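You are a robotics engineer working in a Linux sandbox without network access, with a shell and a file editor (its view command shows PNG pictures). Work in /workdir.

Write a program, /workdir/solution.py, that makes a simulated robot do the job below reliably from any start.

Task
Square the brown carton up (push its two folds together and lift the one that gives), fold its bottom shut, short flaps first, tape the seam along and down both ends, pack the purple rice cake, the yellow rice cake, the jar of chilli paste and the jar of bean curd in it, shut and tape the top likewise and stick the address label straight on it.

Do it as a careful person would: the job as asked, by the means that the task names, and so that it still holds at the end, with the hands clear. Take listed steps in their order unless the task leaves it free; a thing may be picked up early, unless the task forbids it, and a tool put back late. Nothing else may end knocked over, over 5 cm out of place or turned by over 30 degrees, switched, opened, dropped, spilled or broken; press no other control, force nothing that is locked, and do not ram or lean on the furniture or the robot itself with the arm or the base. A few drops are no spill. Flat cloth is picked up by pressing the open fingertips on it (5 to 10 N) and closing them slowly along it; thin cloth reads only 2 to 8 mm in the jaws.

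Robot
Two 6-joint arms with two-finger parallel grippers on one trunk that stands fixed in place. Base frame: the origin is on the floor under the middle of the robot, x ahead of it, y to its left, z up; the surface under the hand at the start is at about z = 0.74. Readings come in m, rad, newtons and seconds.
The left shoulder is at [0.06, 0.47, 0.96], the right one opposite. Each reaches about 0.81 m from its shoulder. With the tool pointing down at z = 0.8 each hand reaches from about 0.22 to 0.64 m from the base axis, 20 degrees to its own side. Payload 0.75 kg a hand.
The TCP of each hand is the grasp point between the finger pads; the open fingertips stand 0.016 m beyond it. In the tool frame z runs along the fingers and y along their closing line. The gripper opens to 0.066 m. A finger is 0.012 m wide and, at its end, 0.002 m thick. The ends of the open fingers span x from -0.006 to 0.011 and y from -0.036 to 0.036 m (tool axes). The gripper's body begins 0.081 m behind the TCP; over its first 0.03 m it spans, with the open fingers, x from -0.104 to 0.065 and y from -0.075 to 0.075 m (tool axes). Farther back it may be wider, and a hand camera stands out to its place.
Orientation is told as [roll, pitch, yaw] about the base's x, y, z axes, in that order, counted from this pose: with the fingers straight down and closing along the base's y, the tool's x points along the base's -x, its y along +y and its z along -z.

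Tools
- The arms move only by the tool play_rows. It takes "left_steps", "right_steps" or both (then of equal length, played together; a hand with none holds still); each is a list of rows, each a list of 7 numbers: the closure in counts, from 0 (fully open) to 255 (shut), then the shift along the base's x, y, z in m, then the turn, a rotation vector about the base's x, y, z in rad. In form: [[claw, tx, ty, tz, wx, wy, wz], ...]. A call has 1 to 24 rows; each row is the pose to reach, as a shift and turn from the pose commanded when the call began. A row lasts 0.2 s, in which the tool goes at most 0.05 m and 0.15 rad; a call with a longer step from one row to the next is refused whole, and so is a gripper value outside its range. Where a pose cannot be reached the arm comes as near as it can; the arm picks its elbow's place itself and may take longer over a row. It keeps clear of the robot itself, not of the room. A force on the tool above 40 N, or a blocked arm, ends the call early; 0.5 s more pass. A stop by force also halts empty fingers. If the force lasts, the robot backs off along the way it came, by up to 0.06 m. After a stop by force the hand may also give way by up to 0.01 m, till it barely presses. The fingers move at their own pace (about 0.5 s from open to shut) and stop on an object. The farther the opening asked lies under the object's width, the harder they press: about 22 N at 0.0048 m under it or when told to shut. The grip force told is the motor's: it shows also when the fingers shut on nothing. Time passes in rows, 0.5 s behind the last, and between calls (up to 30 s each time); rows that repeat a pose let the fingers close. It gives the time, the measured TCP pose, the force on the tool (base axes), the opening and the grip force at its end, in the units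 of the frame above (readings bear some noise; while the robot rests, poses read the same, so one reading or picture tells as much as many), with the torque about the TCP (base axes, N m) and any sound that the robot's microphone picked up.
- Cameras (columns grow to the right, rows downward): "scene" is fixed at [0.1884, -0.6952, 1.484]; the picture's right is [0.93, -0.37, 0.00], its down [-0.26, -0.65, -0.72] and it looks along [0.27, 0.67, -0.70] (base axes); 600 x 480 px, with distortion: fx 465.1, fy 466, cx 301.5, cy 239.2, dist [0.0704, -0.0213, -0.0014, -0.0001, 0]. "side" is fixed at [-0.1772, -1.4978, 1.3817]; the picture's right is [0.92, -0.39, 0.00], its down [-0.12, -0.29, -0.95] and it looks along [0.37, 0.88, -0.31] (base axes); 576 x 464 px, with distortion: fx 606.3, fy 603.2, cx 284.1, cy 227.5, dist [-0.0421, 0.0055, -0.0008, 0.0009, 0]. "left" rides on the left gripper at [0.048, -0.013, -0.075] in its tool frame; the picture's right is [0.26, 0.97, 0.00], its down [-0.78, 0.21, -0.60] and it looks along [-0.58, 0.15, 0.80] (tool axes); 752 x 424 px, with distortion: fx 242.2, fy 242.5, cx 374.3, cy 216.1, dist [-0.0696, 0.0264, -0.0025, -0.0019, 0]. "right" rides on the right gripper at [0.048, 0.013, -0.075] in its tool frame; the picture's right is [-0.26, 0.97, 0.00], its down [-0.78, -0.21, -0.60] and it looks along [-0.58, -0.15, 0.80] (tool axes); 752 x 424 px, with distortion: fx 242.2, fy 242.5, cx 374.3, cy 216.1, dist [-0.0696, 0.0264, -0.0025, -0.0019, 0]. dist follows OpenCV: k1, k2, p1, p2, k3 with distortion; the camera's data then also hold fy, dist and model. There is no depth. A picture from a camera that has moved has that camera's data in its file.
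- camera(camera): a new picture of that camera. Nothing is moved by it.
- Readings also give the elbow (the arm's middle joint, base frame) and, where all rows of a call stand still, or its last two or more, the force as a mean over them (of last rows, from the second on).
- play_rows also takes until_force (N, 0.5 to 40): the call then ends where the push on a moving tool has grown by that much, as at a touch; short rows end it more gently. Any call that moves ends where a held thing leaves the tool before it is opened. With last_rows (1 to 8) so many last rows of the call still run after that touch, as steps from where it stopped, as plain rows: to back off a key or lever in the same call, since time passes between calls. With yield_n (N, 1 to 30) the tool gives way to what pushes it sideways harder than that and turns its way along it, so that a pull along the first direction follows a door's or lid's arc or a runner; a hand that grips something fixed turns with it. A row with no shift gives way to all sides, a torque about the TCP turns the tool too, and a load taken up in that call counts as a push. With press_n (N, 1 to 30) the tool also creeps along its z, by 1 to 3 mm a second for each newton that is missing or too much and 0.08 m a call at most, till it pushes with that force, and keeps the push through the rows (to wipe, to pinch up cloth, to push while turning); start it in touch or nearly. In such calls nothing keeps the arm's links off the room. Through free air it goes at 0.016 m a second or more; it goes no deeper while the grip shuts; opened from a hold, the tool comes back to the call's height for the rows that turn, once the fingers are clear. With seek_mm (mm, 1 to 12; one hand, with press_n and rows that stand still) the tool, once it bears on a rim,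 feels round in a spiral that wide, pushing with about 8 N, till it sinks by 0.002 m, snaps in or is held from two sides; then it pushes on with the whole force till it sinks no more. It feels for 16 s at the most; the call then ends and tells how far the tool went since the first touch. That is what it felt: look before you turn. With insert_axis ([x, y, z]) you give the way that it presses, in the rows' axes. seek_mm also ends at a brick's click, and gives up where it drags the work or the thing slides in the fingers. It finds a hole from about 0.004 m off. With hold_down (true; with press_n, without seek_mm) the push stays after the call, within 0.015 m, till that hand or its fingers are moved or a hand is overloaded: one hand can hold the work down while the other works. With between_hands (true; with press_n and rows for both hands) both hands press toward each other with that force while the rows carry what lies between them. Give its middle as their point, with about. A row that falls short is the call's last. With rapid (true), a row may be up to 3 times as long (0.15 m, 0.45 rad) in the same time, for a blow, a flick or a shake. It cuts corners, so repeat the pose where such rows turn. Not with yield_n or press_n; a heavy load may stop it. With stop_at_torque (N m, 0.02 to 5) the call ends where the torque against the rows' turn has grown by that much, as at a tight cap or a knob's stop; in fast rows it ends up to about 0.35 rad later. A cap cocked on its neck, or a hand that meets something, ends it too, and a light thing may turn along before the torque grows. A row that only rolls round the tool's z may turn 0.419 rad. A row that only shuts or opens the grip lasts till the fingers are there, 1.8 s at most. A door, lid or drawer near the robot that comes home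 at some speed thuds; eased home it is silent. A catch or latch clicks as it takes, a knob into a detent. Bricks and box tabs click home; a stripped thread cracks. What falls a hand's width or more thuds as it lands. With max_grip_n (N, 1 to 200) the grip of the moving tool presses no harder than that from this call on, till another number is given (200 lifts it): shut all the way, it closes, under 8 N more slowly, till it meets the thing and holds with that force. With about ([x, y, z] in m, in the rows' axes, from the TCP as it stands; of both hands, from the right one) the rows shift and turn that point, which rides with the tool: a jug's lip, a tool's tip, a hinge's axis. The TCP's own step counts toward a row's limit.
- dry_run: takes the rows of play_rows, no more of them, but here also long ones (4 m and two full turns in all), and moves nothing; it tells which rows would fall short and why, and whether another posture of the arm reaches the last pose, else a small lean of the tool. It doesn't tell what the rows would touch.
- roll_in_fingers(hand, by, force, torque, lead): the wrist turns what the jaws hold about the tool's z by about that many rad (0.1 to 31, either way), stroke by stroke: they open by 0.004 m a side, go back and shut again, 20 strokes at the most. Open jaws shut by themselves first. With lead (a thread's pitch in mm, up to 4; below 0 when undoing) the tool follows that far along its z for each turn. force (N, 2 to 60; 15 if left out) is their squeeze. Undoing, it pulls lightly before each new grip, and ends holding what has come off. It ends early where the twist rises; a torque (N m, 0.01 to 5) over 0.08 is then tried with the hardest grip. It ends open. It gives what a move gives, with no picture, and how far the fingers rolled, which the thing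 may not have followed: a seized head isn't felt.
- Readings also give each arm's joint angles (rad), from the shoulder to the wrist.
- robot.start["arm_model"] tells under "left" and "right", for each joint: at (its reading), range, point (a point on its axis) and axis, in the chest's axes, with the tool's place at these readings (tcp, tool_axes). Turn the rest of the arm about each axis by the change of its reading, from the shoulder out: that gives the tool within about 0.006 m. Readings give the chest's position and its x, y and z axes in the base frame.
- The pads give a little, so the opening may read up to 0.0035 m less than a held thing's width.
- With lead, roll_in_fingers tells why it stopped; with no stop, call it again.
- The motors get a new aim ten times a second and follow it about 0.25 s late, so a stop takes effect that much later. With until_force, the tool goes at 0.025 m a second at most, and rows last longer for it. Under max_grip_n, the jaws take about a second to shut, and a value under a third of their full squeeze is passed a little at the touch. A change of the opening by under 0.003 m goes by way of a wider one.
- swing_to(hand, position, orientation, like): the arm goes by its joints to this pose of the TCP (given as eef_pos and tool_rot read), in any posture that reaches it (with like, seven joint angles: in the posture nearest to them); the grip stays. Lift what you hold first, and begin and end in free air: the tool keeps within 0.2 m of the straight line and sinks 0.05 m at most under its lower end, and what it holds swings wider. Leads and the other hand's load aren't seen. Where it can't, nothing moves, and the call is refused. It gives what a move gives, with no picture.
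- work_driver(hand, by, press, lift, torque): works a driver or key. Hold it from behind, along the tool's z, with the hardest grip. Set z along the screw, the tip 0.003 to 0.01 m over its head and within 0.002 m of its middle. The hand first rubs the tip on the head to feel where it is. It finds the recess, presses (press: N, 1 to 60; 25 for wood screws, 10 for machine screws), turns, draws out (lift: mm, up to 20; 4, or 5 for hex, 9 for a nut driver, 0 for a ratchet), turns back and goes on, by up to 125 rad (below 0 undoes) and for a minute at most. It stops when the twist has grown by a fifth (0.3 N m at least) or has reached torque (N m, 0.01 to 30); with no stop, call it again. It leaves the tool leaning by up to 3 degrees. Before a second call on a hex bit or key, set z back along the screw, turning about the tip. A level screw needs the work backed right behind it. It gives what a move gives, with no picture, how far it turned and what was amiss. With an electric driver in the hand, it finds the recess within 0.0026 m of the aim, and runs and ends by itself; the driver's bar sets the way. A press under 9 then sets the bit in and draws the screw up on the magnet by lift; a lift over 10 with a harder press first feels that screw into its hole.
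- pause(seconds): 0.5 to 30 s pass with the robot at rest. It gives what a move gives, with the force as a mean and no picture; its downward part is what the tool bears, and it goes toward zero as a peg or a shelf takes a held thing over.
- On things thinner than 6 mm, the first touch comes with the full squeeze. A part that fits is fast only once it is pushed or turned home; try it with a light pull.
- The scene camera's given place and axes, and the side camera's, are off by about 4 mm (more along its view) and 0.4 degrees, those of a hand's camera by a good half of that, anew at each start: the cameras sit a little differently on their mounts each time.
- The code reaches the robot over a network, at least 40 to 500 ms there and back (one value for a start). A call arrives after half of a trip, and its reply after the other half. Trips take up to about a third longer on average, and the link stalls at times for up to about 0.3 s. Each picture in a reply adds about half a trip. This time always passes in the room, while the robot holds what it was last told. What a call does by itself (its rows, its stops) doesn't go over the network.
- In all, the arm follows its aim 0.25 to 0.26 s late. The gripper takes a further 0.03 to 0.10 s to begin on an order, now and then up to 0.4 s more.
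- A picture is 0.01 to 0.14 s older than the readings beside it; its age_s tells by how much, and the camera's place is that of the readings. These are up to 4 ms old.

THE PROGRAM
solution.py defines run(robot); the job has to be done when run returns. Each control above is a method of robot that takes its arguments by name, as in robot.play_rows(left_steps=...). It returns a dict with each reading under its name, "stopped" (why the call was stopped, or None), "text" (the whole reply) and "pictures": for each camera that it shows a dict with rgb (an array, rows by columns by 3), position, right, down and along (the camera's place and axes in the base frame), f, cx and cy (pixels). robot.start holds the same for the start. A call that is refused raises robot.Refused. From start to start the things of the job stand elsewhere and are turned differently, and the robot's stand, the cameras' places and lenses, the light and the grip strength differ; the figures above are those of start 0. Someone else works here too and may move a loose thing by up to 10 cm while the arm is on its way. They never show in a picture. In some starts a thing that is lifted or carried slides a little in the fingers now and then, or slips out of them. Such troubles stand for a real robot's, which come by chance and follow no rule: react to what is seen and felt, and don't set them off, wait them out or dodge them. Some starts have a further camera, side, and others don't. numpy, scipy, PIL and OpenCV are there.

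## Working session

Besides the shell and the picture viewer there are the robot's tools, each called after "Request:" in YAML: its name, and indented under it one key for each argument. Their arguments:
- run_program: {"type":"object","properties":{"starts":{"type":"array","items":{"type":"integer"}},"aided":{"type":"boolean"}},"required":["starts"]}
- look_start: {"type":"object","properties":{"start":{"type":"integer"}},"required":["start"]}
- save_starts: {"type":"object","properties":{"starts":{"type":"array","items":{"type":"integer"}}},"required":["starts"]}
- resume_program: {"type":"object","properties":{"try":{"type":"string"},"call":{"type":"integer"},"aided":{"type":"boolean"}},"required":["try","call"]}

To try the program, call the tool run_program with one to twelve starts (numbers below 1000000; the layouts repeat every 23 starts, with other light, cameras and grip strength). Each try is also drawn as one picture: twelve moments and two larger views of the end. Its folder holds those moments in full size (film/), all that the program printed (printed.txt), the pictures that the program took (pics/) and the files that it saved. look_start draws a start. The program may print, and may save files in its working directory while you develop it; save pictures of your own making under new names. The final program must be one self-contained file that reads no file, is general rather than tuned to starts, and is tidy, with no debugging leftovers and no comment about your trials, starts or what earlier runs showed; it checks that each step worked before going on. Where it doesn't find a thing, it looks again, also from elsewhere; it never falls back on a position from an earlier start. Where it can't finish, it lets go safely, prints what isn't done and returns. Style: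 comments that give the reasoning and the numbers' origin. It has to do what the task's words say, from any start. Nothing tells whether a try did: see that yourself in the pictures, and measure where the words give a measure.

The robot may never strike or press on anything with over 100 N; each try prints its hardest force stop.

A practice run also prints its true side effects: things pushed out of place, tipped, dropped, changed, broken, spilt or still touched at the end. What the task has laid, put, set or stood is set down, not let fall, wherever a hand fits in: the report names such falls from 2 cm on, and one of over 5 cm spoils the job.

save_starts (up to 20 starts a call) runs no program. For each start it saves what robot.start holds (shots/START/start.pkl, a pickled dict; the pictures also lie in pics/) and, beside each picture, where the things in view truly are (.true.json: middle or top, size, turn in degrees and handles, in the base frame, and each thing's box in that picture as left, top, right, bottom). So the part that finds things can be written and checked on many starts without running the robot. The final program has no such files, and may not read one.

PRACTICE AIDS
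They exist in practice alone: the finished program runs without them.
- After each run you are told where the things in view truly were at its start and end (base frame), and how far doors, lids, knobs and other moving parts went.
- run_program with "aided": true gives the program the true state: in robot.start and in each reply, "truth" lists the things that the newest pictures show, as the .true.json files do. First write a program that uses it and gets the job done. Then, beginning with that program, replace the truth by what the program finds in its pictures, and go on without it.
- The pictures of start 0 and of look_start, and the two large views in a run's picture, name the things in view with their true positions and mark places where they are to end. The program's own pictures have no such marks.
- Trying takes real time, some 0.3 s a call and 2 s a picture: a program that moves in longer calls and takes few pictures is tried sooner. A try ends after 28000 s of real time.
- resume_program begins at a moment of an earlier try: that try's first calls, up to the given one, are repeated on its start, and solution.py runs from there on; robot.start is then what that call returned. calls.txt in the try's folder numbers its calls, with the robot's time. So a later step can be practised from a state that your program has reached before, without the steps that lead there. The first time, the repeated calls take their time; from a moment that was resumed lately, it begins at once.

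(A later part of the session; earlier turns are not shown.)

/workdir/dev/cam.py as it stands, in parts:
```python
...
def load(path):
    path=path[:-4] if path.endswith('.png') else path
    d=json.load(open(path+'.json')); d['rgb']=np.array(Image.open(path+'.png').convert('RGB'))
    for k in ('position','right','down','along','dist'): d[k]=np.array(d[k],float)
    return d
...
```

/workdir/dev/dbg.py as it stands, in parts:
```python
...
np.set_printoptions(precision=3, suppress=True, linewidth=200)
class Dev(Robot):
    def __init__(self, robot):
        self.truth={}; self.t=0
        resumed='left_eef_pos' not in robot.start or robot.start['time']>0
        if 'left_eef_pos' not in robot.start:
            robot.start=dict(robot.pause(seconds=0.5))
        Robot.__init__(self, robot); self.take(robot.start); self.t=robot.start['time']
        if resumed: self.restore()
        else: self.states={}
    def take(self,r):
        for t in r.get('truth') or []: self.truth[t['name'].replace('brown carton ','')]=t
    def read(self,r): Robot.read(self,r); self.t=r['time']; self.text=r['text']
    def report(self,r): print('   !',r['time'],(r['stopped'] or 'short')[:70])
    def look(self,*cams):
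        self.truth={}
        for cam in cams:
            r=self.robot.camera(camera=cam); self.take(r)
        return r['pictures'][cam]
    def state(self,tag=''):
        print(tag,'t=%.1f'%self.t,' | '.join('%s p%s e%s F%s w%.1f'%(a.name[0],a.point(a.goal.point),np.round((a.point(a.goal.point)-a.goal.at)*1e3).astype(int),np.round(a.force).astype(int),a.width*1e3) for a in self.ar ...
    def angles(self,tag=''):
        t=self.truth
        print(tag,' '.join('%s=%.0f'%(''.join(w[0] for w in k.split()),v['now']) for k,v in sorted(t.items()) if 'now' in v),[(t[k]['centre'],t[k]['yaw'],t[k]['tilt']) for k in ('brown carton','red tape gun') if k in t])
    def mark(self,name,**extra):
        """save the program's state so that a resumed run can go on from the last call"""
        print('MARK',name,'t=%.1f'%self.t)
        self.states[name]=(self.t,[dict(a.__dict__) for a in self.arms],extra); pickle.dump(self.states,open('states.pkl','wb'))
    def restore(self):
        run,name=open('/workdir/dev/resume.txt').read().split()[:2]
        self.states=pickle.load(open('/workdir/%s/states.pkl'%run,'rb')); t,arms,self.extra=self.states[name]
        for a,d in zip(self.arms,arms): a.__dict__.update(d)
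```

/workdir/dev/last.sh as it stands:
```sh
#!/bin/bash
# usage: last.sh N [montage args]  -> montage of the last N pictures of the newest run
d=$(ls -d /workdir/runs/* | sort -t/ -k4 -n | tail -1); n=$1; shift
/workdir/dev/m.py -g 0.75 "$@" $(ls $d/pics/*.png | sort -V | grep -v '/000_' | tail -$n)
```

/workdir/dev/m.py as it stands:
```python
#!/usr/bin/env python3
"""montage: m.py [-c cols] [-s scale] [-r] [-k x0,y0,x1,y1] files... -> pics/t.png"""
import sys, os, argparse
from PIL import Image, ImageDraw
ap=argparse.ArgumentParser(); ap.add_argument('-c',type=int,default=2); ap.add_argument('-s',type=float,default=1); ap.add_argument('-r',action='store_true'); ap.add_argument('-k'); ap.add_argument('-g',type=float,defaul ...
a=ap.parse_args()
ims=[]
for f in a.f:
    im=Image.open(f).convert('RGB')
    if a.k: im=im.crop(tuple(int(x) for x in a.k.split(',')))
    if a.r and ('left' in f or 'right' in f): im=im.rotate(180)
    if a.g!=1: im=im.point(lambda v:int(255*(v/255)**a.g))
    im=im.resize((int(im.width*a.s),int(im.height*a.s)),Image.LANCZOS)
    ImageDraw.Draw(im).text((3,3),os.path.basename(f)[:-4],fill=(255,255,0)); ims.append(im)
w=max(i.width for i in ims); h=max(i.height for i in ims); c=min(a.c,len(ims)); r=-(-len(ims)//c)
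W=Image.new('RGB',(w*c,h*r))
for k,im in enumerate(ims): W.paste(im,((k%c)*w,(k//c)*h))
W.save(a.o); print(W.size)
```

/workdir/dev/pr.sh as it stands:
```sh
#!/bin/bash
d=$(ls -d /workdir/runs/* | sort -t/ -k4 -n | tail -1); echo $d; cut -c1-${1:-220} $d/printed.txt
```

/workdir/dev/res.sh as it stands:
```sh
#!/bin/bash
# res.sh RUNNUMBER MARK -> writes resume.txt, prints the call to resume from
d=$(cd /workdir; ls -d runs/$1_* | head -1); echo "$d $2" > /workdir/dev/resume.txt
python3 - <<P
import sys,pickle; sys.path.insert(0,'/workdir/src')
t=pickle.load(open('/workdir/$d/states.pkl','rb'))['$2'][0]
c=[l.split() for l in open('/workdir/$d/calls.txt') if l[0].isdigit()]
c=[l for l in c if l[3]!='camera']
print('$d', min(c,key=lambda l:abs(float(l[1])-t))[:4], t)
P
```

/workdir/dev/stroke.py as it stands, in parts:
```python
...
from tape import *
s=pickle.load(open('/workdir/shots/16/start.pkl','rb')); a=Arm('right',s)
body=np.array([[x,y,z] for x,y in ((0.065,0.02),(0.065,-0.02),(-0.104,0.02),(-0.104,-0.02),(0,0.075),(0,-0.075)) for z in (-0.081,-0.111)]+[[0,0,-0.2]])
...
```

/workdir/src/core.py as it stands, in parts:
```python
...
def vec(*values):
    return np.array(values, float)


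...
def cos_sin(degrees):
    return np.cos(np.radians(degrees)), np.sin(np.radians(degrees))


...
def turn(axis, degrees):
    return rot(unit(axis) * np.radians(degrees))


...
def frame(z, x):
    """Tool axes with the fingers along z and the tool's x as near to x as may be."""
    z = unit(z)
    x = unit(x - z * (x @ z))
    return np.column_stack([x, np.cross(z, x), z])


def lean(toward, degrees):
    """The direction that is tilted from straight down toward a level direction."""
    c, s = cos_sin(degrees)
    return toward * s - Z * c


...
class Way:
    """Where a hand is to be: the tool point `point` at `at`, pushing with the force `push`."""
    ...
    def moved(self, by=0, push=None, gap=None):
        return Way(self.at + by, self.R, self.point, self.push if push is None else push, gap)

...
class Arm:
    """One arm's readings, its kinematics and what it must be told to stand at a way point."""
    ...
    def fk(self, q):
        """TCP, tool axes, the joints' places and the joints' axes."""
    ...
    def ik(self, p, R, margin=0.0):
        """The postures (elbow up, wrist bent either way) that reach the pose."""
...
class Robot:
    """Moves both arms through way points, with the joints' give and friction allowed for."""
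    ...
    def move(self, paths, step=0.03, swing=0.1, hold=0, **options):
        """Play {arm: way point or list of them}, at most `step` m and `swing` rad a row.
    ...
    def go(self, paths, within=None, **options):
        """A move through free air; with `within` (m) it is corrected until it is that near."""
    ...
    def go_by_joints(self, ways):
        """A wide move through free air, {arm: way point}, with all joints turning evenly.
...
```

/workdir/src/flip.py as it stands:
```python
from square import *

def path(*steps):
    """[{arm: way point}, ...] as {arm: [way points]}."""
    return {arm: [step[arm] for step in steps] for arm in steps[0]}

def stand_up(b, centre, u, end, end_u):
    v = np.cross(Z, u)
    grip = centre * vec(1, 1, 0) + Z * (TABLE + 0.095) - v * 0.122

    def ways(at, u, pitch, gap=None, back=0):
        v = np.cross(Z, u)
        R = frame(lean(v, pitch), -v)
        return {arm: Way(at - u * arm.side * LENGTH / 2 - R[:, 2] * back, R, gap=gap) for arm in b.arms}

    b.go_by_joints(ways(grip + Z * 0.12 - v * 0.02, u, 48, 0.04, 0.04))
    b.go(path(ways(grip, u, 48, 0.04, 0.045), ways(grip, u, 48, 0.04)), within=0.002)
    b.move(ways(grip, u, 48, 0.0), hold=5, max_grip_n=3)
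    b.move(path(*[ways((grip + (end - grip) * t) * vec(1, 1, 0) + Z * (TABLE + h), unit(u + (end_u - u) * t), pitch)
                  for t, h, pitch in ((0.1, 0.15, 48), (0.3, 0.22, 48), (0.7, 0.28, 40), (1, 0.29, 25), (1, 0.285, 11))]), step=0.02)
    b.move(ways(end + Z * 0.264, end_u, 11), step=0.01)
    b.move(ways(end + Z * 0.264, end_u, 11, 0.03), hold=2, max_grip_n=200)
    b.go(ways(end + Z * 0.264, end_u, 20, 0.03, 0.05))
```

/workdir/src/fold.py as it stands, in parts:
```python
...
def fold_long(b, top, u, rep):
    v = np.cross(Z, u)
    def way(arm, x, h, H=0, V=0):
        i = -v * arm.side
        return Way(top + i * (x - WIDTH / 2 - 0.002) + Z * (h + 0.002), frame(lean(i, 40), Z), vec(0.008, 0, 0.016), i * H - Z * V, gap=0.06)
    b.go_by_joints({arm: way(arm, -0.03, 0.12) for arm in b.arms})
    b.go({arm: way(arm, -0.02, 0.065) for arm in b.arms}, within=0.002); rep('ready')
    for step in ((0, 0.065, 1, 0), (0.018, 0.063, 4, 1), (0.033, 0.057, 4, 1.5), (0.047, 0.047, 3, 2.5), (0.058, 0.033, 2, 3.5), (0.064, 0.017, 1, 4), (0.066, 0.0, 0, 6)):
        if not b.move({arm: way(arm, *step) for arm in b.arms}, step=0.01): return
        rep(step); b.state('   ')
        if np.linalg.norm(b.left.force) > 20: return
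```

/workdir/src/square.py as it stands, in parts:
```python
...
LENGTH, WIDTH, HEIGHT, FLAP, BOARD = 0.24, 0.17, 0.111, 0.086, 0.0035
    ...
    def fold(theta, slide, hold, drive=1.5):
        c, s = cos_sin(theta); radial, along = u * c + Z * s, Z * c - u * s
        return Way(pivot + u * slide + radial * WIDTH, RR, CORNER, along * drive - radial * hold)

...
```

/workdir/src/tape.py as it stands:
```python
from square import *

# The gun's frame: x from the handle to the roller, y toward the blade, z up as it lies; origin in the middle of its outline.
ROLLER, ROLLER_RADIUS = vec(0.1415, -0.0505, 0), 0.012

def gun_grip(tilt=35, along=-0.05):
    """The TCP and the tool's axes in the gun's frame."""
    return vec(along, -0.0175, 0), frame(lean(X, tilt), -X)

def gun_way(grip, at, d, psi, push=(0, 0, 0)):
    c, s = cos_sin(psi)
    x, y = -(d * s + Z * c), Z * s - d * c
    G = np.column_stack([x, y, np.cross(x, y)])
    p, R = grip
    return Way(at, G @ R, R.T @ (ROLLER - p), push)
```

```bash
cd /workdir; dev/pr.sh | head -9
```

```text
/workdir/runs/040_start16
turned t148 bbf=-1 bw=92 fbf=1 ftf=1 lbf=89 lw=88 rbf=92 rtf=0 rw=88 [([0.346, -0.169, 0.881], -29.0, 90)]
MARK turned t=147.6
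[ 0.387 -0.095  0.936]
Traceback (most recent call last):
```

```bash
cd /workdir; python3 - <<'E'
s=open('dev/dbg.py').read()
s=s.replace("self.states[name]=(self.t,[dict(a.__dict__) for a in self.arms],extra); pickle","extra['truth']=dict(self.truth)\n        if DRY: return\n        self.states[name]=(self.t,[dict(a.__dict__) for a in self.arms],extra); pickle")
s=s.replace("class Dev(Robot):","DRY=bool(os.environ.get('DRY'))\nclass Dev(Robot):")
s=s.replace("    def look(self,*cams):\n","""    def move(self,paths,**k):
        ok=Robot.move(self,paths,**k)
        if DRY:
            for a in paths: a.p,a.R,a.q=a.goal.p,a.goal.R,a.q_goal; a.width=a.gap
        return ok
    def look(self,*cams):
        if DRY: return
""")
s=s.replace("    def read(self,r): Robot.read","    def read(self,r):\n        if DRY: self.t+=r['dt']; return\n        Robot.read")
s=s.replace("        for a,d in zip(self.arms,arms): a.__dict__.update(d)","        for a,d in zip(self.arms,arms): a.__dict__.update(d)\n        self.truth=dict(self.extra.get('truth',self.truth))")
open('dev/dbg.py','w').write(s)
E
cat > dev/dry.py <<'E'
#!/usr/bin/env python3
"""dry run of solution.py from the mark in resume.txt: kinematics only"""
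import os,sys,pickle,traceback; os.environ['DRY']='1'; sys.path[:0]=['/workdir','/workdir/dev']
class Fake:
    def __init__(s):
        s.start=pickle.load(open('/workdir/shots/16/start.pkl','rb')); s.start['time']=1
    def play_rows(s,**k): return dict(stopped=None,text='',dt=0.7+0.2*len(k.get('left_steps') or k.get('right_steps')))
    def pause(s,seconds): return dict(stopped=None,text='',dt=seconds)
import solution, io, contextlib
out=io.StringIO()
try:
    with contextlib.redirect_stdout(out): solution.run(Fake())
    print('dry ok',out.getvalue()[-int(sys.argv[1]) if sys.argv[1:] else -150:])
except Exception as e:
    print(out.getvalue()[-300:]); print(*[('%s:%d'%(os.path.basename(f.filename),f.lineno)) for f in traceback.extract_tb(e.__traceback__)],repr(e))
E
chmod +x dev/dry.py
python3 - <<'E'
import pickle,sys; sys.path.insert(0,'/workdir/src')
p='/workdir/runs/040_start16/states.pkl'; s=pickle.load(open(p,'rb'))
s['turned'][2]['truth']={'brown carton':dict(centre=[0.346,-0.169,0.881],yaw=-29,tilt=90),'red tape gun':dict(centre=[0.424,-0.427,0.769],yaw=10,tilt=0)}
pickle.dump(s,open(p,'wb'))
E
sed -i 's/way(arm, -0.03, 0.12) for/way(arm, -0.025, 0.1, 0, 0, 50) for/; s/def way(arm, x, h, H=0, V=0):/def way(arm, x, h, H=0, V=0, tilt=44):/; s/frame(lean(i, 40), Z), vec(0.008/frame(lean(i, tilt), Z), vec(0.008/' src/fold.py
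cat > solution.py <<'E'
import sys; sys.path.insert(0,'/workdir/dev')
from dbg import *
from fold import *
def run(robot):
    b=Dev(robot); L,Rr=b.arms
    def where():
        b.look('side'); c=b.truth['brown carton']; u=turn(Z,c['yaw'])@X
        return vec(*c['centre'])+np.cross(Z,u)*WIDTH/2+Z*0.0555,u
    def rep(tag):
        b.look('side'); b.angles('%s t%.0f'%(tag,b.t))
    top,u=where(); print(top)
    fold_long(b,top,u,rep)
    b.mark('longs')
E
dev/res.sh 040 turned; dev/dry.py
```

```text
runs/040_start16 ['90', '147.6', 's', 'play_rows'] 147.6
dry ok 69], 10, 0)]
    t=20.4 l p[ 0.397 -0.076  0.939] e[0 0 0] F[ 2 -2  0] w60.0 | r p[ 0.377 -0.113  0.939] e[0 0 0] F[ 0  0 -2] w60.0
MARK longs t=20.4
```

Request:
resume_program:
  try: "040_start16"
  call: 90
  aided: true

```text
start 16: the program ran to its end; ended at 170 s after 22 calls; force stops 0; side effects: pc carton back bottom is still touched; pc carton front bottom is still touched; picture: runs/041_start16/film.png
truly, at the start (base frame, m): brown carton middle [0.41, -0.015, 0.742], turned -90.0 degrees; purple rice cake middle [0.335, 0.185, 0.758], turned -87.0 degrees; brown carton inside top [0.36, -0.015, 0.828], turned -90.0 degrees; yellow rice cake middle [0.302, 0.298, 0.758], turned -35.0 degrees; jar of chilli paste middle [0.42, 0.278, 0.769], turned 174.0 degrees; jar of bean curd middle [0.616, 0.156, 0.769], turned 180.0 degrees; address label middle [0.515, 0.285, 0.815], turned -90.0 degrees; brown carton left bottom flap middle [0.315, 0.02, 0.749], turned to 0.0 degrees (shut 90.0, open 0.0); brown carton front bottom flap middle [0.311, -0.015, 0.742], turned to 0.0 degrees (shut 90.0, open 0.0); brown carton left wall middle [0.41, 0.02, 0.749], turned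 to 2.0 degrees (shut 90.0, open 0.0); brown carton back bottom flap middle [0.311, -0.185, 0.752], turned to 0.0 degrees (shut 90.0, open 0.0); brown carton back wall middle [0.41, -0.185, 0.752], turned to 178.0 degrees (shut 90.0, open 0.0); brown carton left top flap middle [0.505, 0.02, 0.749], turned to 0.0 degrees (shut 90.0, open 0.0); brown carton front top flap middle [0.509, -0.015, 0.742], turned to 0.0 degrees (shut 90.0, open 0.0); brown carton right bottom flap middle [0.315, -0.22, 0.745], turned to -0.0 degrees (shut 90.0, open 0.0); brown carton right wall middle [0.41, -0.22, 0.745], turned to 2.0 degrees (shut 90.0, open 0.0)
truly, at the end (base frame, m): brown carton middle [0.353, -0.159, 0.881], turned -30.0 degrees; purple rice cake middle [0.335, 0.185, 0.758], turned -87.0 degrees; brown carton inside top [0.396, -0.084, 0.931], turned -30.0 degrees; yellow rice cake middle [0.302, 0.298, 0.758], turned -35.0 degrees; jar of chilli paste middle [0.42, 0.278, 0.769], turned 174.0 degrees; jar of bean curd middle [0.616, 0.156, 0.769], turned 180.0 degrees; address label middle [0.515, 0.285, 0.815], turned -90.0 degrees; brown carton front bottom flap middle [0.374, -0.121, 0.937], turned to 90.3 degrees (shut 90.0, open 0.0); brown carton back bottom flap middle [0.424, -0.049, 0.937], turned to 90.3 degrees (shut 90.0, open 0.0); brown carton left bottom flap middle [0.331, -0.047, 0.933], turned to 90.1 degrees (shut 90.0, open 0.0); brown carton back wall middle [0.446, -0.012, 0.881], turned to 92.3 degrees (shut 90.0, open 0.0); brown carton right bottom flap middle [0.468, -0.124, 0.932], turned to 92.1 degrees (shut 90.0, open 0.0); brown carton left wall middle [0.294, -0.024, 0.881], turned to 87.7 degrees (shut 90.0, open 0.0); brown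 carton right wall middle [0.504, -0.147, 0.881], turned to 87.7 degrees (shut 90.0, open 0.0); brown carton front top flap middle [0.351, -0.161, 0.783], turned to -3.2 degrees (shut 90.0, open 0.0); brown carton back top flap middle [0.444, -0.015, 0.783], turned to 4.4 degrees (shut 90.0, open 0.0)
truly, parts that move: brown carton left bottom flap turns from 90 (shut) to 0 (open) degrees: 0 at the start, 0 to 93.3 on the way, 90.1 at the end; brown carton front bottom flap turns from 90 (shut) to 0 (open) degrees: 0 at the start, -1.6 to 90.3 on the way, 90.3 at the end; brown carton left wall turns from 90 (shut) to 0 (open) degrees: 2 at the start, 2 to 87.7 on the way, 87.7 at the end; brown carton back bottom flap turns from 90 (shut) to 0 (open) degrees: 0 at the start, -1.4 to 90.3 on the way, 90.3 at the end; brown carton back wall turns from 90 (shut) to 0 (open) degrees: 178 at the start, 92.3 to 178 on the way, 92.3 at the end; brown carton left top flap turns from 90 (shut) to 0 (open) degrees: 0 at the start, 0 to 0 on the way, 0 at the end; brown carton front top flap turns from 90 (shut) to 0 (open) degrees: 0 at the start, -3.2 to 1.7 on the way, -3.2 at the end; brown carton right bottom flap turns from 90 (shut) to 0 (open) degrees: -0 at the start, -0 to 94.3 on the way, 92.1 at the end
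[ 0.387 -0.095  0.936]
ready t162 bbf=-1 btf=1 bw=92 fbf=1 ftf=1 lbf=89 ltf=0 lw=88 rbf=92 rw=88 [([0.346, -0.169, 0.881], -29.0, 90)]
(0, 0.065, 1, 0) t163 bbf=2 btf=1 bw=92 fbf=2 ftf=1 lbf=89 ltf=0 lw=88 rbf=92 rw=88 [([0.346, -0.167, 0.881], -30.0, 90)]
    t=163.0 l p[ 0.43  -0.02   1.002] e[ 0 -1 -1] F[-4  5 -1] w59.5 | r p[ 0.346 -0.169  1.002] e[ 1  2 -2] F[-2 -2 -1] w60.3
(0.018, 0.063, 4, 1) t164 bbf=13 btf=1 bw=92 fbf=13 ftf=0 lbf=89 ltf=0 lw=88 rbf=92 rw=88 [([0.349, -0.163, 0.881], -30.0, 90)]
    t=164.1 l p[ 0.427 -0.03   1.001] e[ 6  4 -1] F[-2  8  0] w59.5 | r p[ 0.356 -0.155  1.   ] e[ 2  0 -2] F[-5 -6  1] w60.1
(0.033, 0.057, 4, 1.5) t165 bbf=26 btf=1 bw=92 fbf=28 ftf=-0 lbf=89 ltf=0 lw=88 rbf=92 rw=88 [([0.35, -0.163, 0.881], -30.0, 90)]
    t=165.2 l p[ 0.421 -0.043  0.996] e[8 5 1] F[4 4 4] w59.4 | r p[ 0.365 -0.142  0.994] e[ 4  0 -1] F[-4 -8  3] w60.1
(0.047, 0.047, 3, 2.5) t166 bbf=39 btf=1 bw=92 fbf=43 ftf=-0 lbf=89 ltf=0 lw=88 rbf=92 rw=88 [([0.35, -0.163, 0.881], -30.0, 90)]
    t=166.3 l p[ 0.414 -0.055  0.988] e[7 5 2] F[1 5 4] w60.1 | r p[ 0.372 -0.13   0.985] e[ 4 -1  0] F[-5 -6  3] w60.2
(0.058, 0.033, 2, 3.5) t167 bbf=59 btf=3 bw=92 fbf=60 ftf=-2 lbf=89 ltf=0 lw=88 rbf=92 rw=88 [([0.351, -0.161, 0.881], -30.0, 90)]
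    t=167.4 l p[ 0.407 -0.066  0.971] e[ 6  4 -1] F[3 1 7] w59.1 | r p[ 0.378 -0.12   0.974] e[5 0 2] F[-3 -5  6] w60.2
(0.064, 0.017, 1, 4) t169 bbf=71 btf=2 bw=92 fbf=83 ftf=-0 lbf=90 ltf=0 lw=88 rbf=92 rw=88 [([0.35, -0.163, 0.881], -30.0, 90)]
    t=168.7 l p[ 0.403 -0.072  0.959] e[4 2 4] F[ 4 -1  7] w59.1 | r p[ 0.381 -0.116  0.956] e[ 5 -2  0] F[ 0 -2  8] w60.1
(0.066, 0.0, 0, 6) t170 bbf=90 btf=4 bw=92 fbf=90 ftf=-3 lbf=90 lw=88 rbf=92 rw=88 [([0.353, -0.159, 0.881], -30.0, 90)]
    t=169.8 l p[ 0.402 -0.073  0.939] e[4 3 1] F[ 3 -3  7] w59.4 | r p[ 0.384 -0.113  0.949] e[ 7  0 11] F[-1 -3 17] w60.1
MARK longs t=169.8
```

```bash
cd /workdir; dev/pr.sh | head -7; dev/last.sh 6 -c 3 -k 100,40,500,440 -s 0.9
```

```text
/workdir/runs/041_start16
[ 0.387 -0.095  0.936]
ready t162 bbf=-1 btf=1 bw=92 fbf=1 ftf=1 lbf=89 ltf=0 lw=88 rbf=92 rw=88 [([0.346, -0.169, 0.881], -29.0, 90)]
(0, 0.065, 1, 0) t163 bbf=2 btf=1 bw=92 fbf=2 ftf=1 lbf=89 ltf=0 lw=88 rbf=92 rw=88 [([0.346, -0.167, 0.881], -30.0, 90)]
    t=163.0 l p[ 0.43  -0.02   1.002] e[ 0 -1 -1] F[-4  5 -1] w59.5 | r p[ 0.346 -0.169  1.002] e[ 1  2 -2] F[-2 -2 -1] w60.3
(0.018, 0.063, 4, 1) t164 bbf=13 btf=1 bw=92 fbf=13 ftf=0 lbf=89 ltf=0 lw=88 rbf=92 rw=88 [([0.349, -0.163, 0.881], -30.0, 90)]
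    t=164.1 l p[ 0.427 -0.03   1.001] e[ 6  4 -1] F[-2  8  0] w59.5 | r p[ 0.356 -0.155  1.   ] e[ 2  0 -2] F[-5 -6  1] w60.1
(1080, 720)
```

View /workdir/pics/t.png

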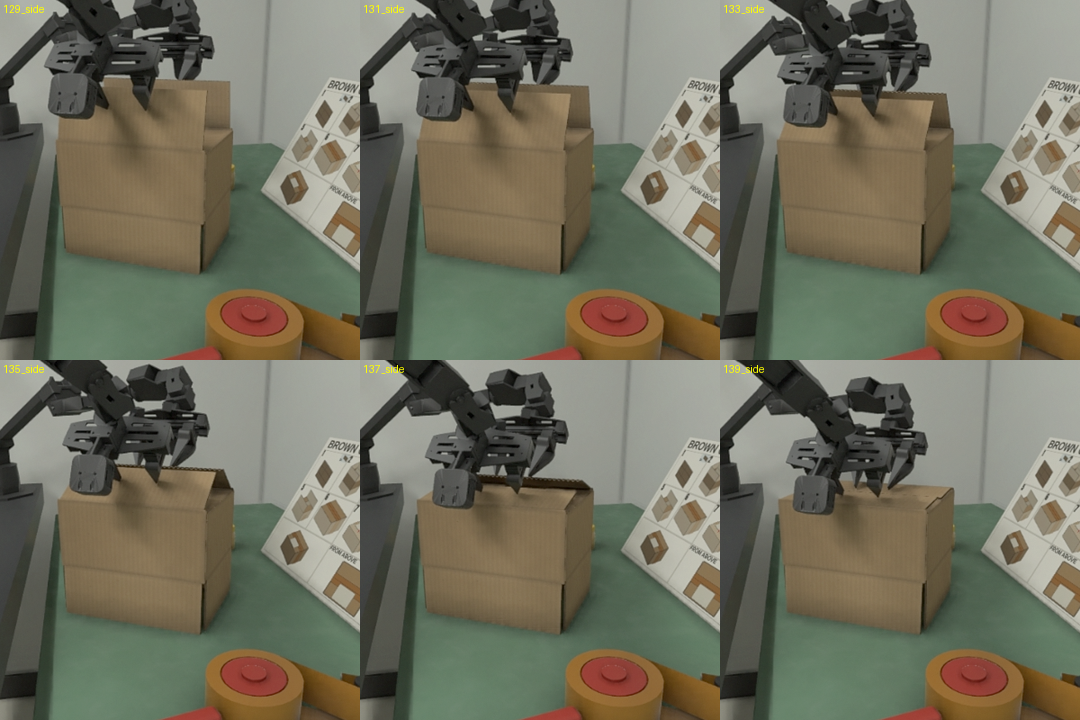

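```bash
cd /workdir
python3 - <<'E'
s=open('/workdir/src/tape.py').read()
s=s.replace('def gun_grip(tilt=35, along=-0.05):','def gun_grip(tilt=15, along=-0.05):').replace('frame(lean(X, tilt), -X)','frame(lean(X, tilt), X)').replace('from square import *','from fold import *')
s+='''
def take_gun(b, centre, yaw):
    right = b.right
    p, R = gun_grip()
    G = turn(Z, yaw)
    at = centre + G @ p
    # The last joint is near its stop here; the jaws turn the gun by what is missing.
    for extra in (0, 2, -2, 4, -4, 6, -6, 8, -8, 10, -10):
        axes = turn(Z, extra) @ G @ R
        if all(any(q[4] > 0 for q in right.ik(at + Z * h, axes, 0.06)) for h in (0, 0.1)):
            break
    print('extra', extra)
    b.go_by_joints({right: Way(at + Z * 0.1, axes, gap=0.06)})
    b.go({right: Way(at, axes)}, within=0.002)
    b.grip(right, 0.0, max_grip_n=200)
    right.load = (4.5, R.T @ (vec(0.035, -0.01, 0) - p))
    b.go({right: Way(at + Z * 0.2, axes)})
    return p, R
'''
open('/workdir/src/tape.py','w').write(s)
import pickle,sys; sys.path.insert(0,'/workdir/src')
p='/workdir/runs/041_start16/states.pkl'; s=pickle.load(open(p,'rb')); print(s['longs'][2]['truth'].keys())
E
cat > solution.py <<'E'
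import sys; sys.path.insert(0,'/workdir/dev')
from dbg import *
from tape import *
def run(robot):
    b=Dev(robot); L,Rr=b.arms
    def where():
        b.look('side'); c=b.truth['brown carton']; u=turn(Z,c['yaw'])@X
        return vec(*c['centre'])+np.cross(Z,u)*WIDTH/2+Z*0.0555,u
    def rep(tag):
        b.look('side'); b.angles('%s t%.0f'%(tag,b.t)); b.state('   ')
    top,u=where(); v=np.cross(Z,u); robot.pause(seconds=3)
    b.go({a:[a.goal.moved(Z*0.02,push=Z*0), a.goal.moved(Z*0.06+v*a.side*0.03,push=Z*0), a.goal.moved(Z*0.07+v*a.side*0.1,push=Z*0)] for a in b.arms}); rep('free')
    b.look('side','right'); g=b.truth.get('red tape gun',dict(centre=[0.424,-0.427,0.769],yaw=10))
    grip=take_gun(b,vec(*g['centre']),g['yaw']); print(np.degrees(Rr.q).round())
    top,u=where(); v=np.cross(Z,u); d=-u
    w=gun_way(grip,top-d*0.17-v*0.12+Z*0.0,d,0)
    b.go_by_joints({Rr:w}); print(np.degrees(Rr.q).round()); rep('gun')
    def hold(h,F): return Way(top+d*0.085+Z*(h+0.002),frame(lean(-d,36),Z),vec(0.008,0,0.016),-Z*F,gap=0.066)
    b.go_by_joints({L:hold(0.08,0).moved(v*0.05)}); b.go({L:hold(0.06,0)},within=0.002)
    b.move({L:[hold(0.03,5),hold(0,12)]},step=0.01); rep('held')
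    b.go({Rr:[gun_way(grip,top-d*0.17-Z*0.03,d,-5),gun_way(grip,top-d*0.16-Z*0.05,d,-5)]},within=0.002); rep('ready'); b.look('scene','left')
    b.mark('ready',top=top,u=u)
E
dev/res.sh 041 longs; dev/dry.py 900
```

```text
dict_keys(['brown carton', 'purple rice cake', 'inside', 'yellow rice cake', 'jar of chilli paste', 'jar of bean curd', 'address label', 'front bottom flap', 'back bottom flap', 'left bottom flap', 'back wall', 'right bottom flap', 'left wall', 'right wall', 'front top flap', 'back top flap'])
runs/041_start16 ['111', '169.8', 's', 'play_rows'] 169.8
dry ok .159, 0.881], -30.0, 90)]
    t=3.1 l p[0.447 0.01  1.008] e[0 0 0] F[ 3 -3  7] w60.0 | r p[ 0.327 -0.2    1.008] e[0 0 0] F[-1 -3 17] w60.0
extra 0
[  2. -14. 124.   3.  55. 171.]
[  2.   1. 104.  82.  56. -98.]
gun t19 bbf=90 btf=4 bw=92 fbf=90 ftf=-3 lbf=90 lw=88 rbf=92 rw=88 [([0.353, -0.159, 0.881], -30.0, 90)]
    t=18.7 l p[0.447 0.01  1.008] e[0 0 0] F[ 3 -3  7] w60.0 | r p[ 0.483 -0.274  0.936] e[0 0 0] F[-1 -3 17] w0.0
held t33 bbf=90 btf=4 bw=92 fbf=90 ftf=-3 lbf=90 lw=88 rbf=92 rw=88 [([0.353, -0.159, 0.881], -30.0, 90)]
    t=32.5 l p[ 0.322 -0.043  0.939] e[0 0 0] F[ 3 -3  7] w66.0 | r p[ 0.483 -0.274  0.936] e[0 0 0] F[-1 -3 17] w0.0
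ready t34 bbf=90 btf=4 bw=92 fbf=90 ftf=-3 lbf=90 lw=88 rbf=92 rw=88 [([0.353, -0.159, 0.881], -30.0, 90)]
    t=34.4 l p[ 0.322 -0.043  0.939] e[0 0 0] F[ 3 -3  7] w66.0 | r p[ 0.534 -0.165  0.886] e[0 0 0] F[-1 -3 17] w0.0
MARK ready t=34.4
```

```bash
cd /workdir; sed -i 's/b.go({right: Way(at + Z \* 0.2, axes)})/b.go({right: Way(at + Z * 0.1, axes)})\n    b.go_by_joints({right: Way(at + Z * 0.3, axes)})/' src/tape.py
sed -i 's/w=gun_way(grip,top-d\*0.17-v\*0.12+Z\*0.0,d,0)/w=gun_way(grip,top-d*0.17-v*0.1+Z*0.03,d,0)/' solution.py
python3 - <<'E'
import sys,pickle; sys.path.insert(0,'/workdir/dev')
from dbg import *
from tape import *
s=pickle.load(open('/workdir/shots/16/start.pkl','rb')); a=Arm('right',s)
g=gun_grip(); p,R=g; G=turn(Z,10); at=vec(0.424,-0.427,0.769)+G@p
q0=[q for q in a.ik(at+Z*0.3,G@R) if q[4]>0][0]
u=turn(Z,-30)@X; v=np.cross(Z,u); top=vec(0.396,-0.085,0.937); d=-u
w=gun_way(g,top-d*0.17-v*0.1+Z*0.03,d,0); q1=[q for q in a.ik(w.p,w.R) if q[4]>0][0]
print(np.degrees([q0,q1]).round())
for t in np.linspace(0,1,11):
    P,Rr=a.fk(q0+(q1-q0)*t)[:2]; r=P+Rr@R.T@(ROLLER-p); print(P,r)
E
dev/dry.py
```

```text
[[  2. -17. 108.   2.  75. 171.]
 [  5.   2.  97.  78.  54. -91.]]
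[ 0.378 -0.453  1.069] [ 0.572 -0.452  1.069]
[ 0.391 -0.426  1.069] [ 0.566 -0.343  1.082]
[ 0.404 -0.4    1.072] [ 0.528 -0.253  1.104]
[ 0.418 -0.375  1.078] [ 0.469 -0.194  1.124]
[ 0.431 -0.352  1.086] [ 0.405 -0.166  1.133]
[ 0.445 -0.332  1.096] [ 0.351 -0.164  1.123]
[ 0.459 -0.314  1.107] [ 0.32  -0.179  1.095]
[ 0.474 -0.299  1.12 ] [ 0.32  -0.201  1.054]
[ 0.489 -0.288  1.133] [ 0.352 -0.223  1.011]
[ 0.505 -0.279  1.146] [ 0.413 -0.241  0.979]
[ 0.522 -0.273  1.159] [ 0.493 -0.257  0.967]
dry ok , -30.0, 90)]
    t=36.1 l p[ 0.322 -0.043  0.939] e[0 0 0] F[ 3 -3  7] w66.0 | r p[ 0.534 -0.165  0.886] e[0 0 0] F[-1 -3 17] w0.0
MARK ready t=36.1
```

Request:
resume_program:
  try: "041_start16"
  call: 111
  aided: true

```text
start 16: the program ran to its end; ended at 212 s after 29 calls; force stops 0; side effects: pc carton back bottom is still touched; pc carton front bottom is still touched; pc gun is still touched; picture: runs/042_start16/film.png
truly, at the start (base frame, m): brown carton middle [0.41, -0.015, 0.742], turned -90.0 degrees; purple rice cake middle [0.335, 0.185, 0.758], turned -87.0 degrees; brown carton inside top [0.36, -0.015, 0.828], turned -90.0 degrees; yellow rice cake middle [0.302, 0.298, 0.758], turned -35.0 degrees; jar of chilli paste middle [0.42, 0.278, 0.769], turned 174.0 degrees; jar of bean curd middle [0.616, 0.156, 0.769], turned 180.0 degrees; address label middle [0.515, 0.285, 0.815], turned -90.0 degrees; brown carton left bottom flap middle [0.315, 0.02, 0.749], turned to 0.0 degrees (shut 90.0, open 0.0); brown carton front bottom flap middle [0.311, -0.015, 0.742], turned to 0.0 degrees (shut 90.0, open 0.0); brown carton left wall middle [0.41, 0.02, 0.749], turned to 2.0 degrees (shut 90.0, open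 0.0); brown carton back bottom flap middle [0.311, -0.185, 0.752], turned to 0.0 degrees (shut 90.0, open 0.0); brown carton back wall middle [0.41, -0.185, 0.752], turned to 178.0 degrees (shut 90.0, open 0.0); brown carton left top flap middle [0.505, 0.02, 0.749], turned to 0.0 degrees (shut 90.0, open 0.0); brown carton front top flap middle [0.509, -0.015, 0.742], turned to 0.0 degrees (shut 90.0, open 0.0); brown carton right bottom flap middle [0.315, -0.22, 0.745], turned to -0.0 degrees (shut 90.0, open 0.0); brown carton right wall middle [0.41, -0.22, 0.745], turned to 2.0 degrees (shut 90.0, open 0.0)
truly, at the end (base frame, m): brown carton middle [0.379, -0.159, 0.881], turned -22.0 degrees; purple rice cake middle [0.335, 0.185, 0.758], turned -87.0 degrees; brown carton inside top [0.411, -0.078, 0.931], turned -22.0 degrees; yellow rice cake middle [0.302, 0.298, 0.758], turned -35.0 degrees; jar of chilli paste middle [0.42, 0.278, 0.769], turned 174.0 degrees; jar of bean curd middle [0.616, 0.156, 0.769], turned 180.0 degrees; address label middle [0.515, 0.285, 0.815], turned -90.0 degrees; brown carton left bottom flap middle [0.341, -0.052, 0.933], turned to 90.1 degrees (shut 90.0, open 0.0); brown carton left wall middle [0.301, -0.034, 0.881], turned to 87.8 degrees (shut 90.0, open 0.0); red tape gun middle [0.586, -0.179, 1.009], turned 75.0 degrees; brown carton front bottom flap middle [0.395, -0.119, 0.937], turned to 90.3 degrees (shut 90.0, open 0.0); brown carton back bottom flap middle [0.434, -0.04, 0.937], turned to 90.3 degrees (shut 90.0, open 0.0); brown carton back wall middle [0.45, 0.0, 0.881], turned to 92.2 degrees (shut 90.0, open 0.0); brown carton left top flap middle [0.301, -0.034, 0.786], turned to 0.0 degrees (shut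 90.0, open 0.0); brown carton right bottom flap middle [0.488, -0.107, 0.932], turned to 92.0 degrees (shut 90.0, open 0.0); brown carton right wall middle [0.528, -0.125, 0.881], turned to 87.8 degrees (shut 90.0, open 0.0)
truly, parts that move: brown carton left bottom flap turns from 90 (shut) to 0 (open) degrees: 0 at the start, 0 to 90.1 on the way, 90.1 at the end; brown carton front bottom flap turns from 90 (shut) to 0 (open) degrees: 0 at the start, 0 to 90.3 on the way, 90.3 at the end; brown carton left wall turns from 90 (shut) to 0 (open) degrees: 2 at the start, 2 to 87.8 on the way, 87.8 at the end; brown carton back bottom flap turns from 90 (shut) to 0 (open) degrees: 0 at the start, -1.3 to 90.3 on the way, 90.3 at the end; brown carton back wall turns from 90 (shut) to 0 (open) degrees: 178 at the start, 92.2 to 178 on the way, 92.2 at the end; brown carton left top flap turns from 90 (shut) to 0 (open) degrees: 0 at the start, 0 to 0 on the way, 0 at the end; brown carton front top flap turns from 90 (shut) to 0 (open) degrees: 0 at the start, -3.4 to 1.4 on the way, 1.4 at the end; brown carton right bottom flap turns from 90 (shut) to 0 (open) degrees: -0 at the start, -0 to 92.2 on the way, 92 at the end
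free t176 bbf=51 btf=1 bw=92 fbf=51 ftf=-0 lbf=90 ltf=0 lw=88 rbf=92 rw=88 [([0.348, -0.161, 0.881], -31.0, 90)]
    t=175.6 l p[0.449 0.012 0.999] e[ 2  2 -9] F[ 5 -3  0] w59.3 | r p[ 0.326 -0.197  1.01 ] e[-1  2  2] F[ 2  1 -1] w60.7
extra 0
[  1. -18. 108.   2.  74. 172.]
[  4.  -1. 100.  79.  53. -91.]
gun t194 bbf=51 btf=1 bw=92 fbf=51 lbf=90 ltf=0 lw=88 rbf=92 rw=88 [([0.38, -0.157, 0.881], -21.0, 90), ([0.534, -0.266, 1.099], 60.0, 111)]
    t=194.4 l p[0.448 0.013 1.004] e[ 1  3 -5] F[ 3 -3 -1] w59.3 | r p[ 0.486 -0.263  0.968] e[ 0 -2  2] F[-3  0 -5] w21.9
held t208 bbf=90 bw=92 fbf=90 ftf=1 lbf=90 ltf=0 lw=88 rbf=92 [([0.379, -0.159, 0.881], -22.0, 90), ([0.535, -0.265, 1.101], 59.0, 111)]
    t=208.0 l p[ 0.317 -0.048  0.945] e[-2 -4  6] F[-2  3 19] w64.7 | r p[ 0.489 -0.262  0.97 ] e[3 0 3] F[-2  1 -4] w21.9
ready t212 bbf=90 bw=92 fbf=90 lbf=90 ltf=0 lw=88 rbf=92 rw=88 [([0.379, -0.159, 0.881], -22.0, 90), ([0.586, -0.179, 1.009], 75.0, 111)]
    t=212.0 l p[ 0.316 -0.048  0.945] e[-2 -4  6] F[-2  3 20] w64.7 | r p[ 0.529 -0.172  0.884] e[ 0 -1 -3] F[ 4  1 -4] w21.9
MARK ready t=212.0
```

```bash
cd /workdir; dev/last.sh 3 -c 2 -s 1.1
```

```text
(1654, 1056)
```

View /workdir/pics/t.png

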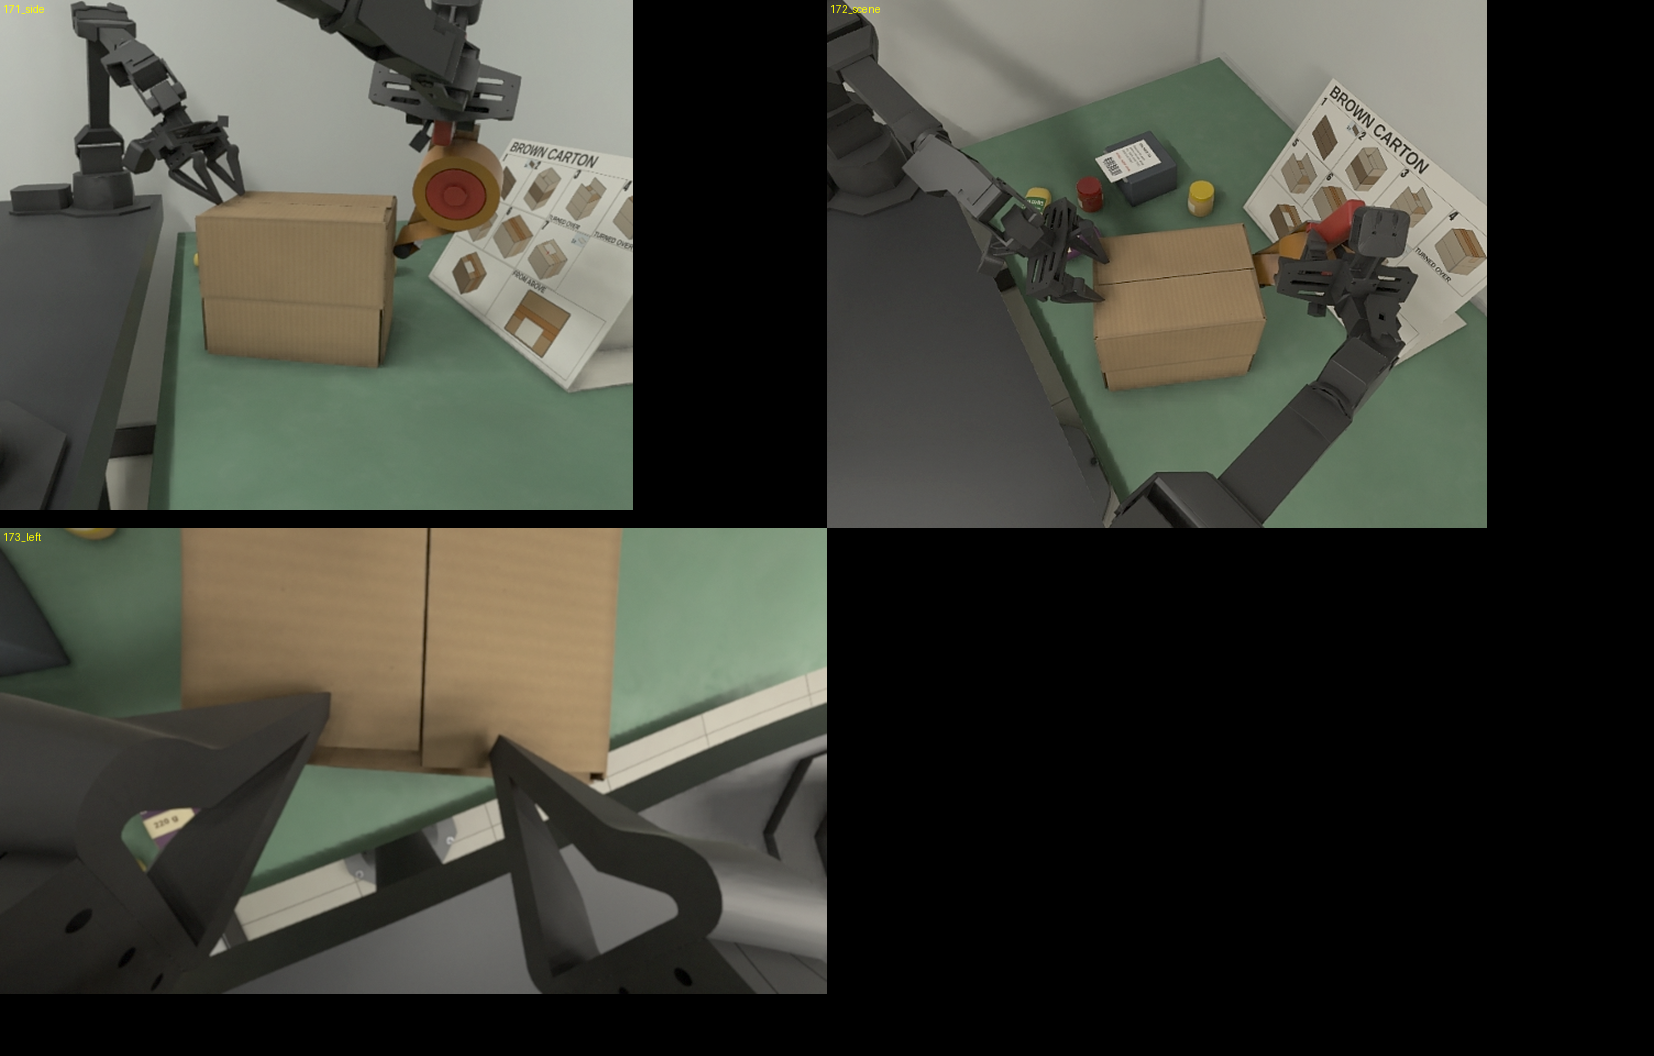

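```bash
cd /workdir
cat > solution.py <<'E'
import sys; sys.path.insert(0,'/workdir/dev')
from dbg import *
from tape import *
def run(robot):
    b=Dev(robot); L,Rr=b.arms
    def where():
        b.look('side'); c=b.truth['brown carton']; u=turn(Z,c['yaw'])@X
        return vec(*c['centre'])+np.cross(Z,u)*WIDTH/2+Z*0.0555,u
    def rep(tag):
        b.look('scene','side'); t=b.truth; print(tag,'t%.0f'%b.t,[t[k].get('now') for k in ('front bottom flap','back bottom flap') if k in t],[(t[k]['centre'],t[k]['yaw'],t[k]['tilt']) for k in ('brown carton','red tape gun') if k in t],[(k,v) for k,v in t.items() if 'tape' in k and 'gun' not in k]); b.state('   ')
    top,u=where(); v=np.cross(Z,u); d=-u; grip=gun_grip(36)
    def W(x,z,psi,Fd=0,Fz=0): return gun_way(grip,top+d*x+Z*z,d,psi,d*Fd-Z*Fz)
    b.go({Rr:[Rr.goal.moved(u*0.02),W(-0.165,-0.05,5)]},within=0.002); rep('near')
    p,R=grip; print('expect',Rr.p-Rr.R@R.T@p)
    b.move({Rr:[W(-0.14,-0.05,5),W(-0.136,-0.05,5,5)]},step=0.005); rep('touch')
    b.move({Rr:W(-0.136,-0.005,5,5)},step=0.01); rep('up')
    b.move({Rr:[W(-0.124-0.012*cos_sin(a)[0],0.001+0.012*cos_sin(a)[1],5,5*cos_sin(a)[0],8*cos_sin(a)[1]) for a in (0,30,60,90)]},step=0.01); rep('corner')
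    b.move({Rr:W(-0.03,0.013,10,2,8)},step=0.012); rep('half')
    b.mark('half',top=top,u=u)
E
dev/res.sh 042 ready; dev/dry.py
```

```text
runs/042_start16 ['137', '212.0', 's', 'play_rows'] 212.0
dry ok 0, 111)] []
    t=10.9 l p[ 0.316 -0.048  0.945] e[-2 -4  6] F[-2  3 20] w64.7 | r p[ 0.439 -0.091  0.95 ] e[0 0 0] F[ 4  1 -4] w0.0
MARK half t=10.9
```

Request:
resume_program:
  try: "042_start16"
  call: 137
  aided: true

```text
start 16: the program crashed; ended at 213 s after 2 calls; force stops 0; side effects: pc carton back bottom is still touched; pc carton right is still touched; picture: runs/043_start16/film.png
truly, at the start (base frame, m): brown carton middle [0.41, -0.015, 0.742], turned -90.0 degrees; purple rice cake middle [0.335, 0.185, 0.758], turned -87.0 degrees; brown carton inside top [0.36, -0.015, 0.828], turned -90.0 degrees; yellow rice cake middle [0.302, 0.298, 0.758], turned -35.0 degrees; jar of chilli paste middle [0.42, 0.278, 0.769], turned 174.0 degrees; jar of bean curd middle [0.616, 0.156, 0.769], turned 180.0 degrees; address label middle [0.515, 0.285, 0.815], turned -90.0 degrees; brown carton left bottom flap middle [0.315, 0.02, 0.749], turned to 0.0 degrees (shut 90.0, open 0.0); brown carton front bottom flap middle [0.311, -0.015, 0.742], turned to 0.0 degrees (shut 90.0, open 0.0); brown carton left wall middle [0.41, 0.02, 0.749], turned to 2.0 degrees (shut 90.0, open 0.0); brown carton back bottom flap middle [0.311, -0.185, 0.752], turned to 0.0 degrees (shut 90.0, open 0.0); brown carton back wall middle [0.41, -0.185, 0.752], turned to 178.0 degrees (shut 90.0, open 0.0); brown carton left top flap middle [0.505, 0.02, 0.749], turned to 0.0 degrees (shut 90.0, open 0.0); brown carton front top flap middle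 [0.509, -0.015, 0.742], turned to 0.0 degrees (shut 90.0, open 0.0); brown carton right bottom flap middle [0.315, -0.22, 0.745], turned to -0.0 degrees (shut 90.0, open 0.0); brown carton right wall middle [0.41, -0.22, 0.745], turned to 2.0 degrees (shut 90.0, open 0.0)
truly, at the end (base frame, m): brown carton middle [0.334, -0.191, 0.882], turned -26.0 degrees; purple rice cake middle [0.335, 0.185, 0.758], turned -87.0 degrees; brown carton inside top [0.372, -0.113, 0.931], turned -26.0 degrees; yellow rice cake middle [0.302, 0.298, 0.758], turned -35.0 degrees; jar of chilli paste middle [0.42, 0.278, 0.769], turned 174.0 degrees; jar of bean curd middle [0.616, 0.156, 0.769], turned 180.0 degrees; address label middle [0.515, 0.285, 0.815], turned -90.0 degrees; brown carton left bottom flap middle [0.304, -0.081, 0.933], turned to 89.5 degrees (shut 90.0, open 0.0); brown carton right wall middle [0.484, -0.169, 0.881], turned to 87.7 degrees (shut 90.0, open 0.0); brown carton left wall middle [0.266, -0.061, 0.881], turned to 87.7 degrees (shut 90.0, open 0.0); brown carton back bottom flap middle [0.399, -0.075, 0.951], turned to 71.1 degrees (shut 90.0, open 0.0); brown carton right bottom flap middle [0.446, -0.149, 0.932], turned to 92.0 degrees (shut 90.0, open 0.0); brown carton front bottom flap middle [0.349, -0.161, 0.964], turned to 51.1 degrees (shut 90.0, open 0.0); brown carton back wall middle [0.417, -0.039, 0.881], turned to 92.3 degrees (shut 90.0, open 0.0); brown carton right top flap middle [0.484, -0.17, 0.787], turned to 0.0 degrees (shut 90.0, open 0.0); brown carton left top flap middle [0.266, -0.061, 0.786], turned to 0.0 degrees (shut 90.0, open 0.0)
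truly, parts that move: brown carton left bottom flap turns from 90 (shut) to 0 (open) degrees: 0 at the start, 0 to 90.1 on the way, 89.5 at the end; brown carton front bottom flap turns from 90 (shut) to 0 (open) degrees: 0 at the start, 0 to 90.3 on the way, 51.1 at the end; brown carton left wall turns from 90 (shut) to 0 (open) degrees: 2 at the start, 2 to 87.7 on the way, 87.7 at the end; brown carton back bottom flap turns from 90 (shut) to 0 (open) degrees: 0 at the start, 0 to 90.3 on the way, 71.1 at the end; brown carton back wall turns from 90 (shut) to 0 (open) degrees: 178 at the start, 92.3 to 178 on the way, 92.3 at the end; brown carton left top flap turns from 90 (shut) to 0 (open) degrees: 0 at the start, 0 to 0 on the way, 0 at the end; brown carton front top flap turns from 90 (shut) to 0 (open) degrees: 0 at the start, -3.4 to 0 on the way, -0.5 at the end; brown carton right bottom flap turns from 90 (shut) to 0 (open) degrees: -0 at the start, -0 to 92.1 on the way, 92 at the end
Traceback (most recent call last):
  File "solution.py", line 13, in run
    b.go({Rr:[Rr.goal.moved(u*0.02),W(-0.165,-0.05,5)]},within=0.002); rep('near')
    ~~~~^^^^^^^^^^^^^^^^^^^^^^^^^^^^^^^^^^^^^^^^^^^^^^^^^^^^^^^^^^^^^
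  File "/workdir/src/core.py", line 285, in go
    self.move({arm: arm.goal for arm in off})
    ~~~~~~~~~^^^^^^^^^^^^^^^^^^^^^^^^^^^^^^^^
  File "/workdir/dev/dbg.py", line 23, in move
    ok=Robot.move(self,paths,**k)
  File "/workdir/src/core.py", line 227, in move
    plans = {arm: arm.plan(ways[arm][1:] + ways[arm][-1:] * hold) for arm in paths}
                  ~~~~~~~~^^^^^^^^^^^^^^^^^^^^^^^^^^^^^^^^^^^^^^^
  File "/workdir/src/core.py", line 196, in plan
    raise Failed("the %s hand cannot reach %s" % (self.name, np.round(way.p, 3)))
core.Failed: the right hand cannot reach [ 0.54  -0.189  1.08 ]
```

```bash
cd /workdir; dev/last.sh 8 -c 4 -k 220,80,540,380 -s 1.2
```

```text
(384, 360)
```

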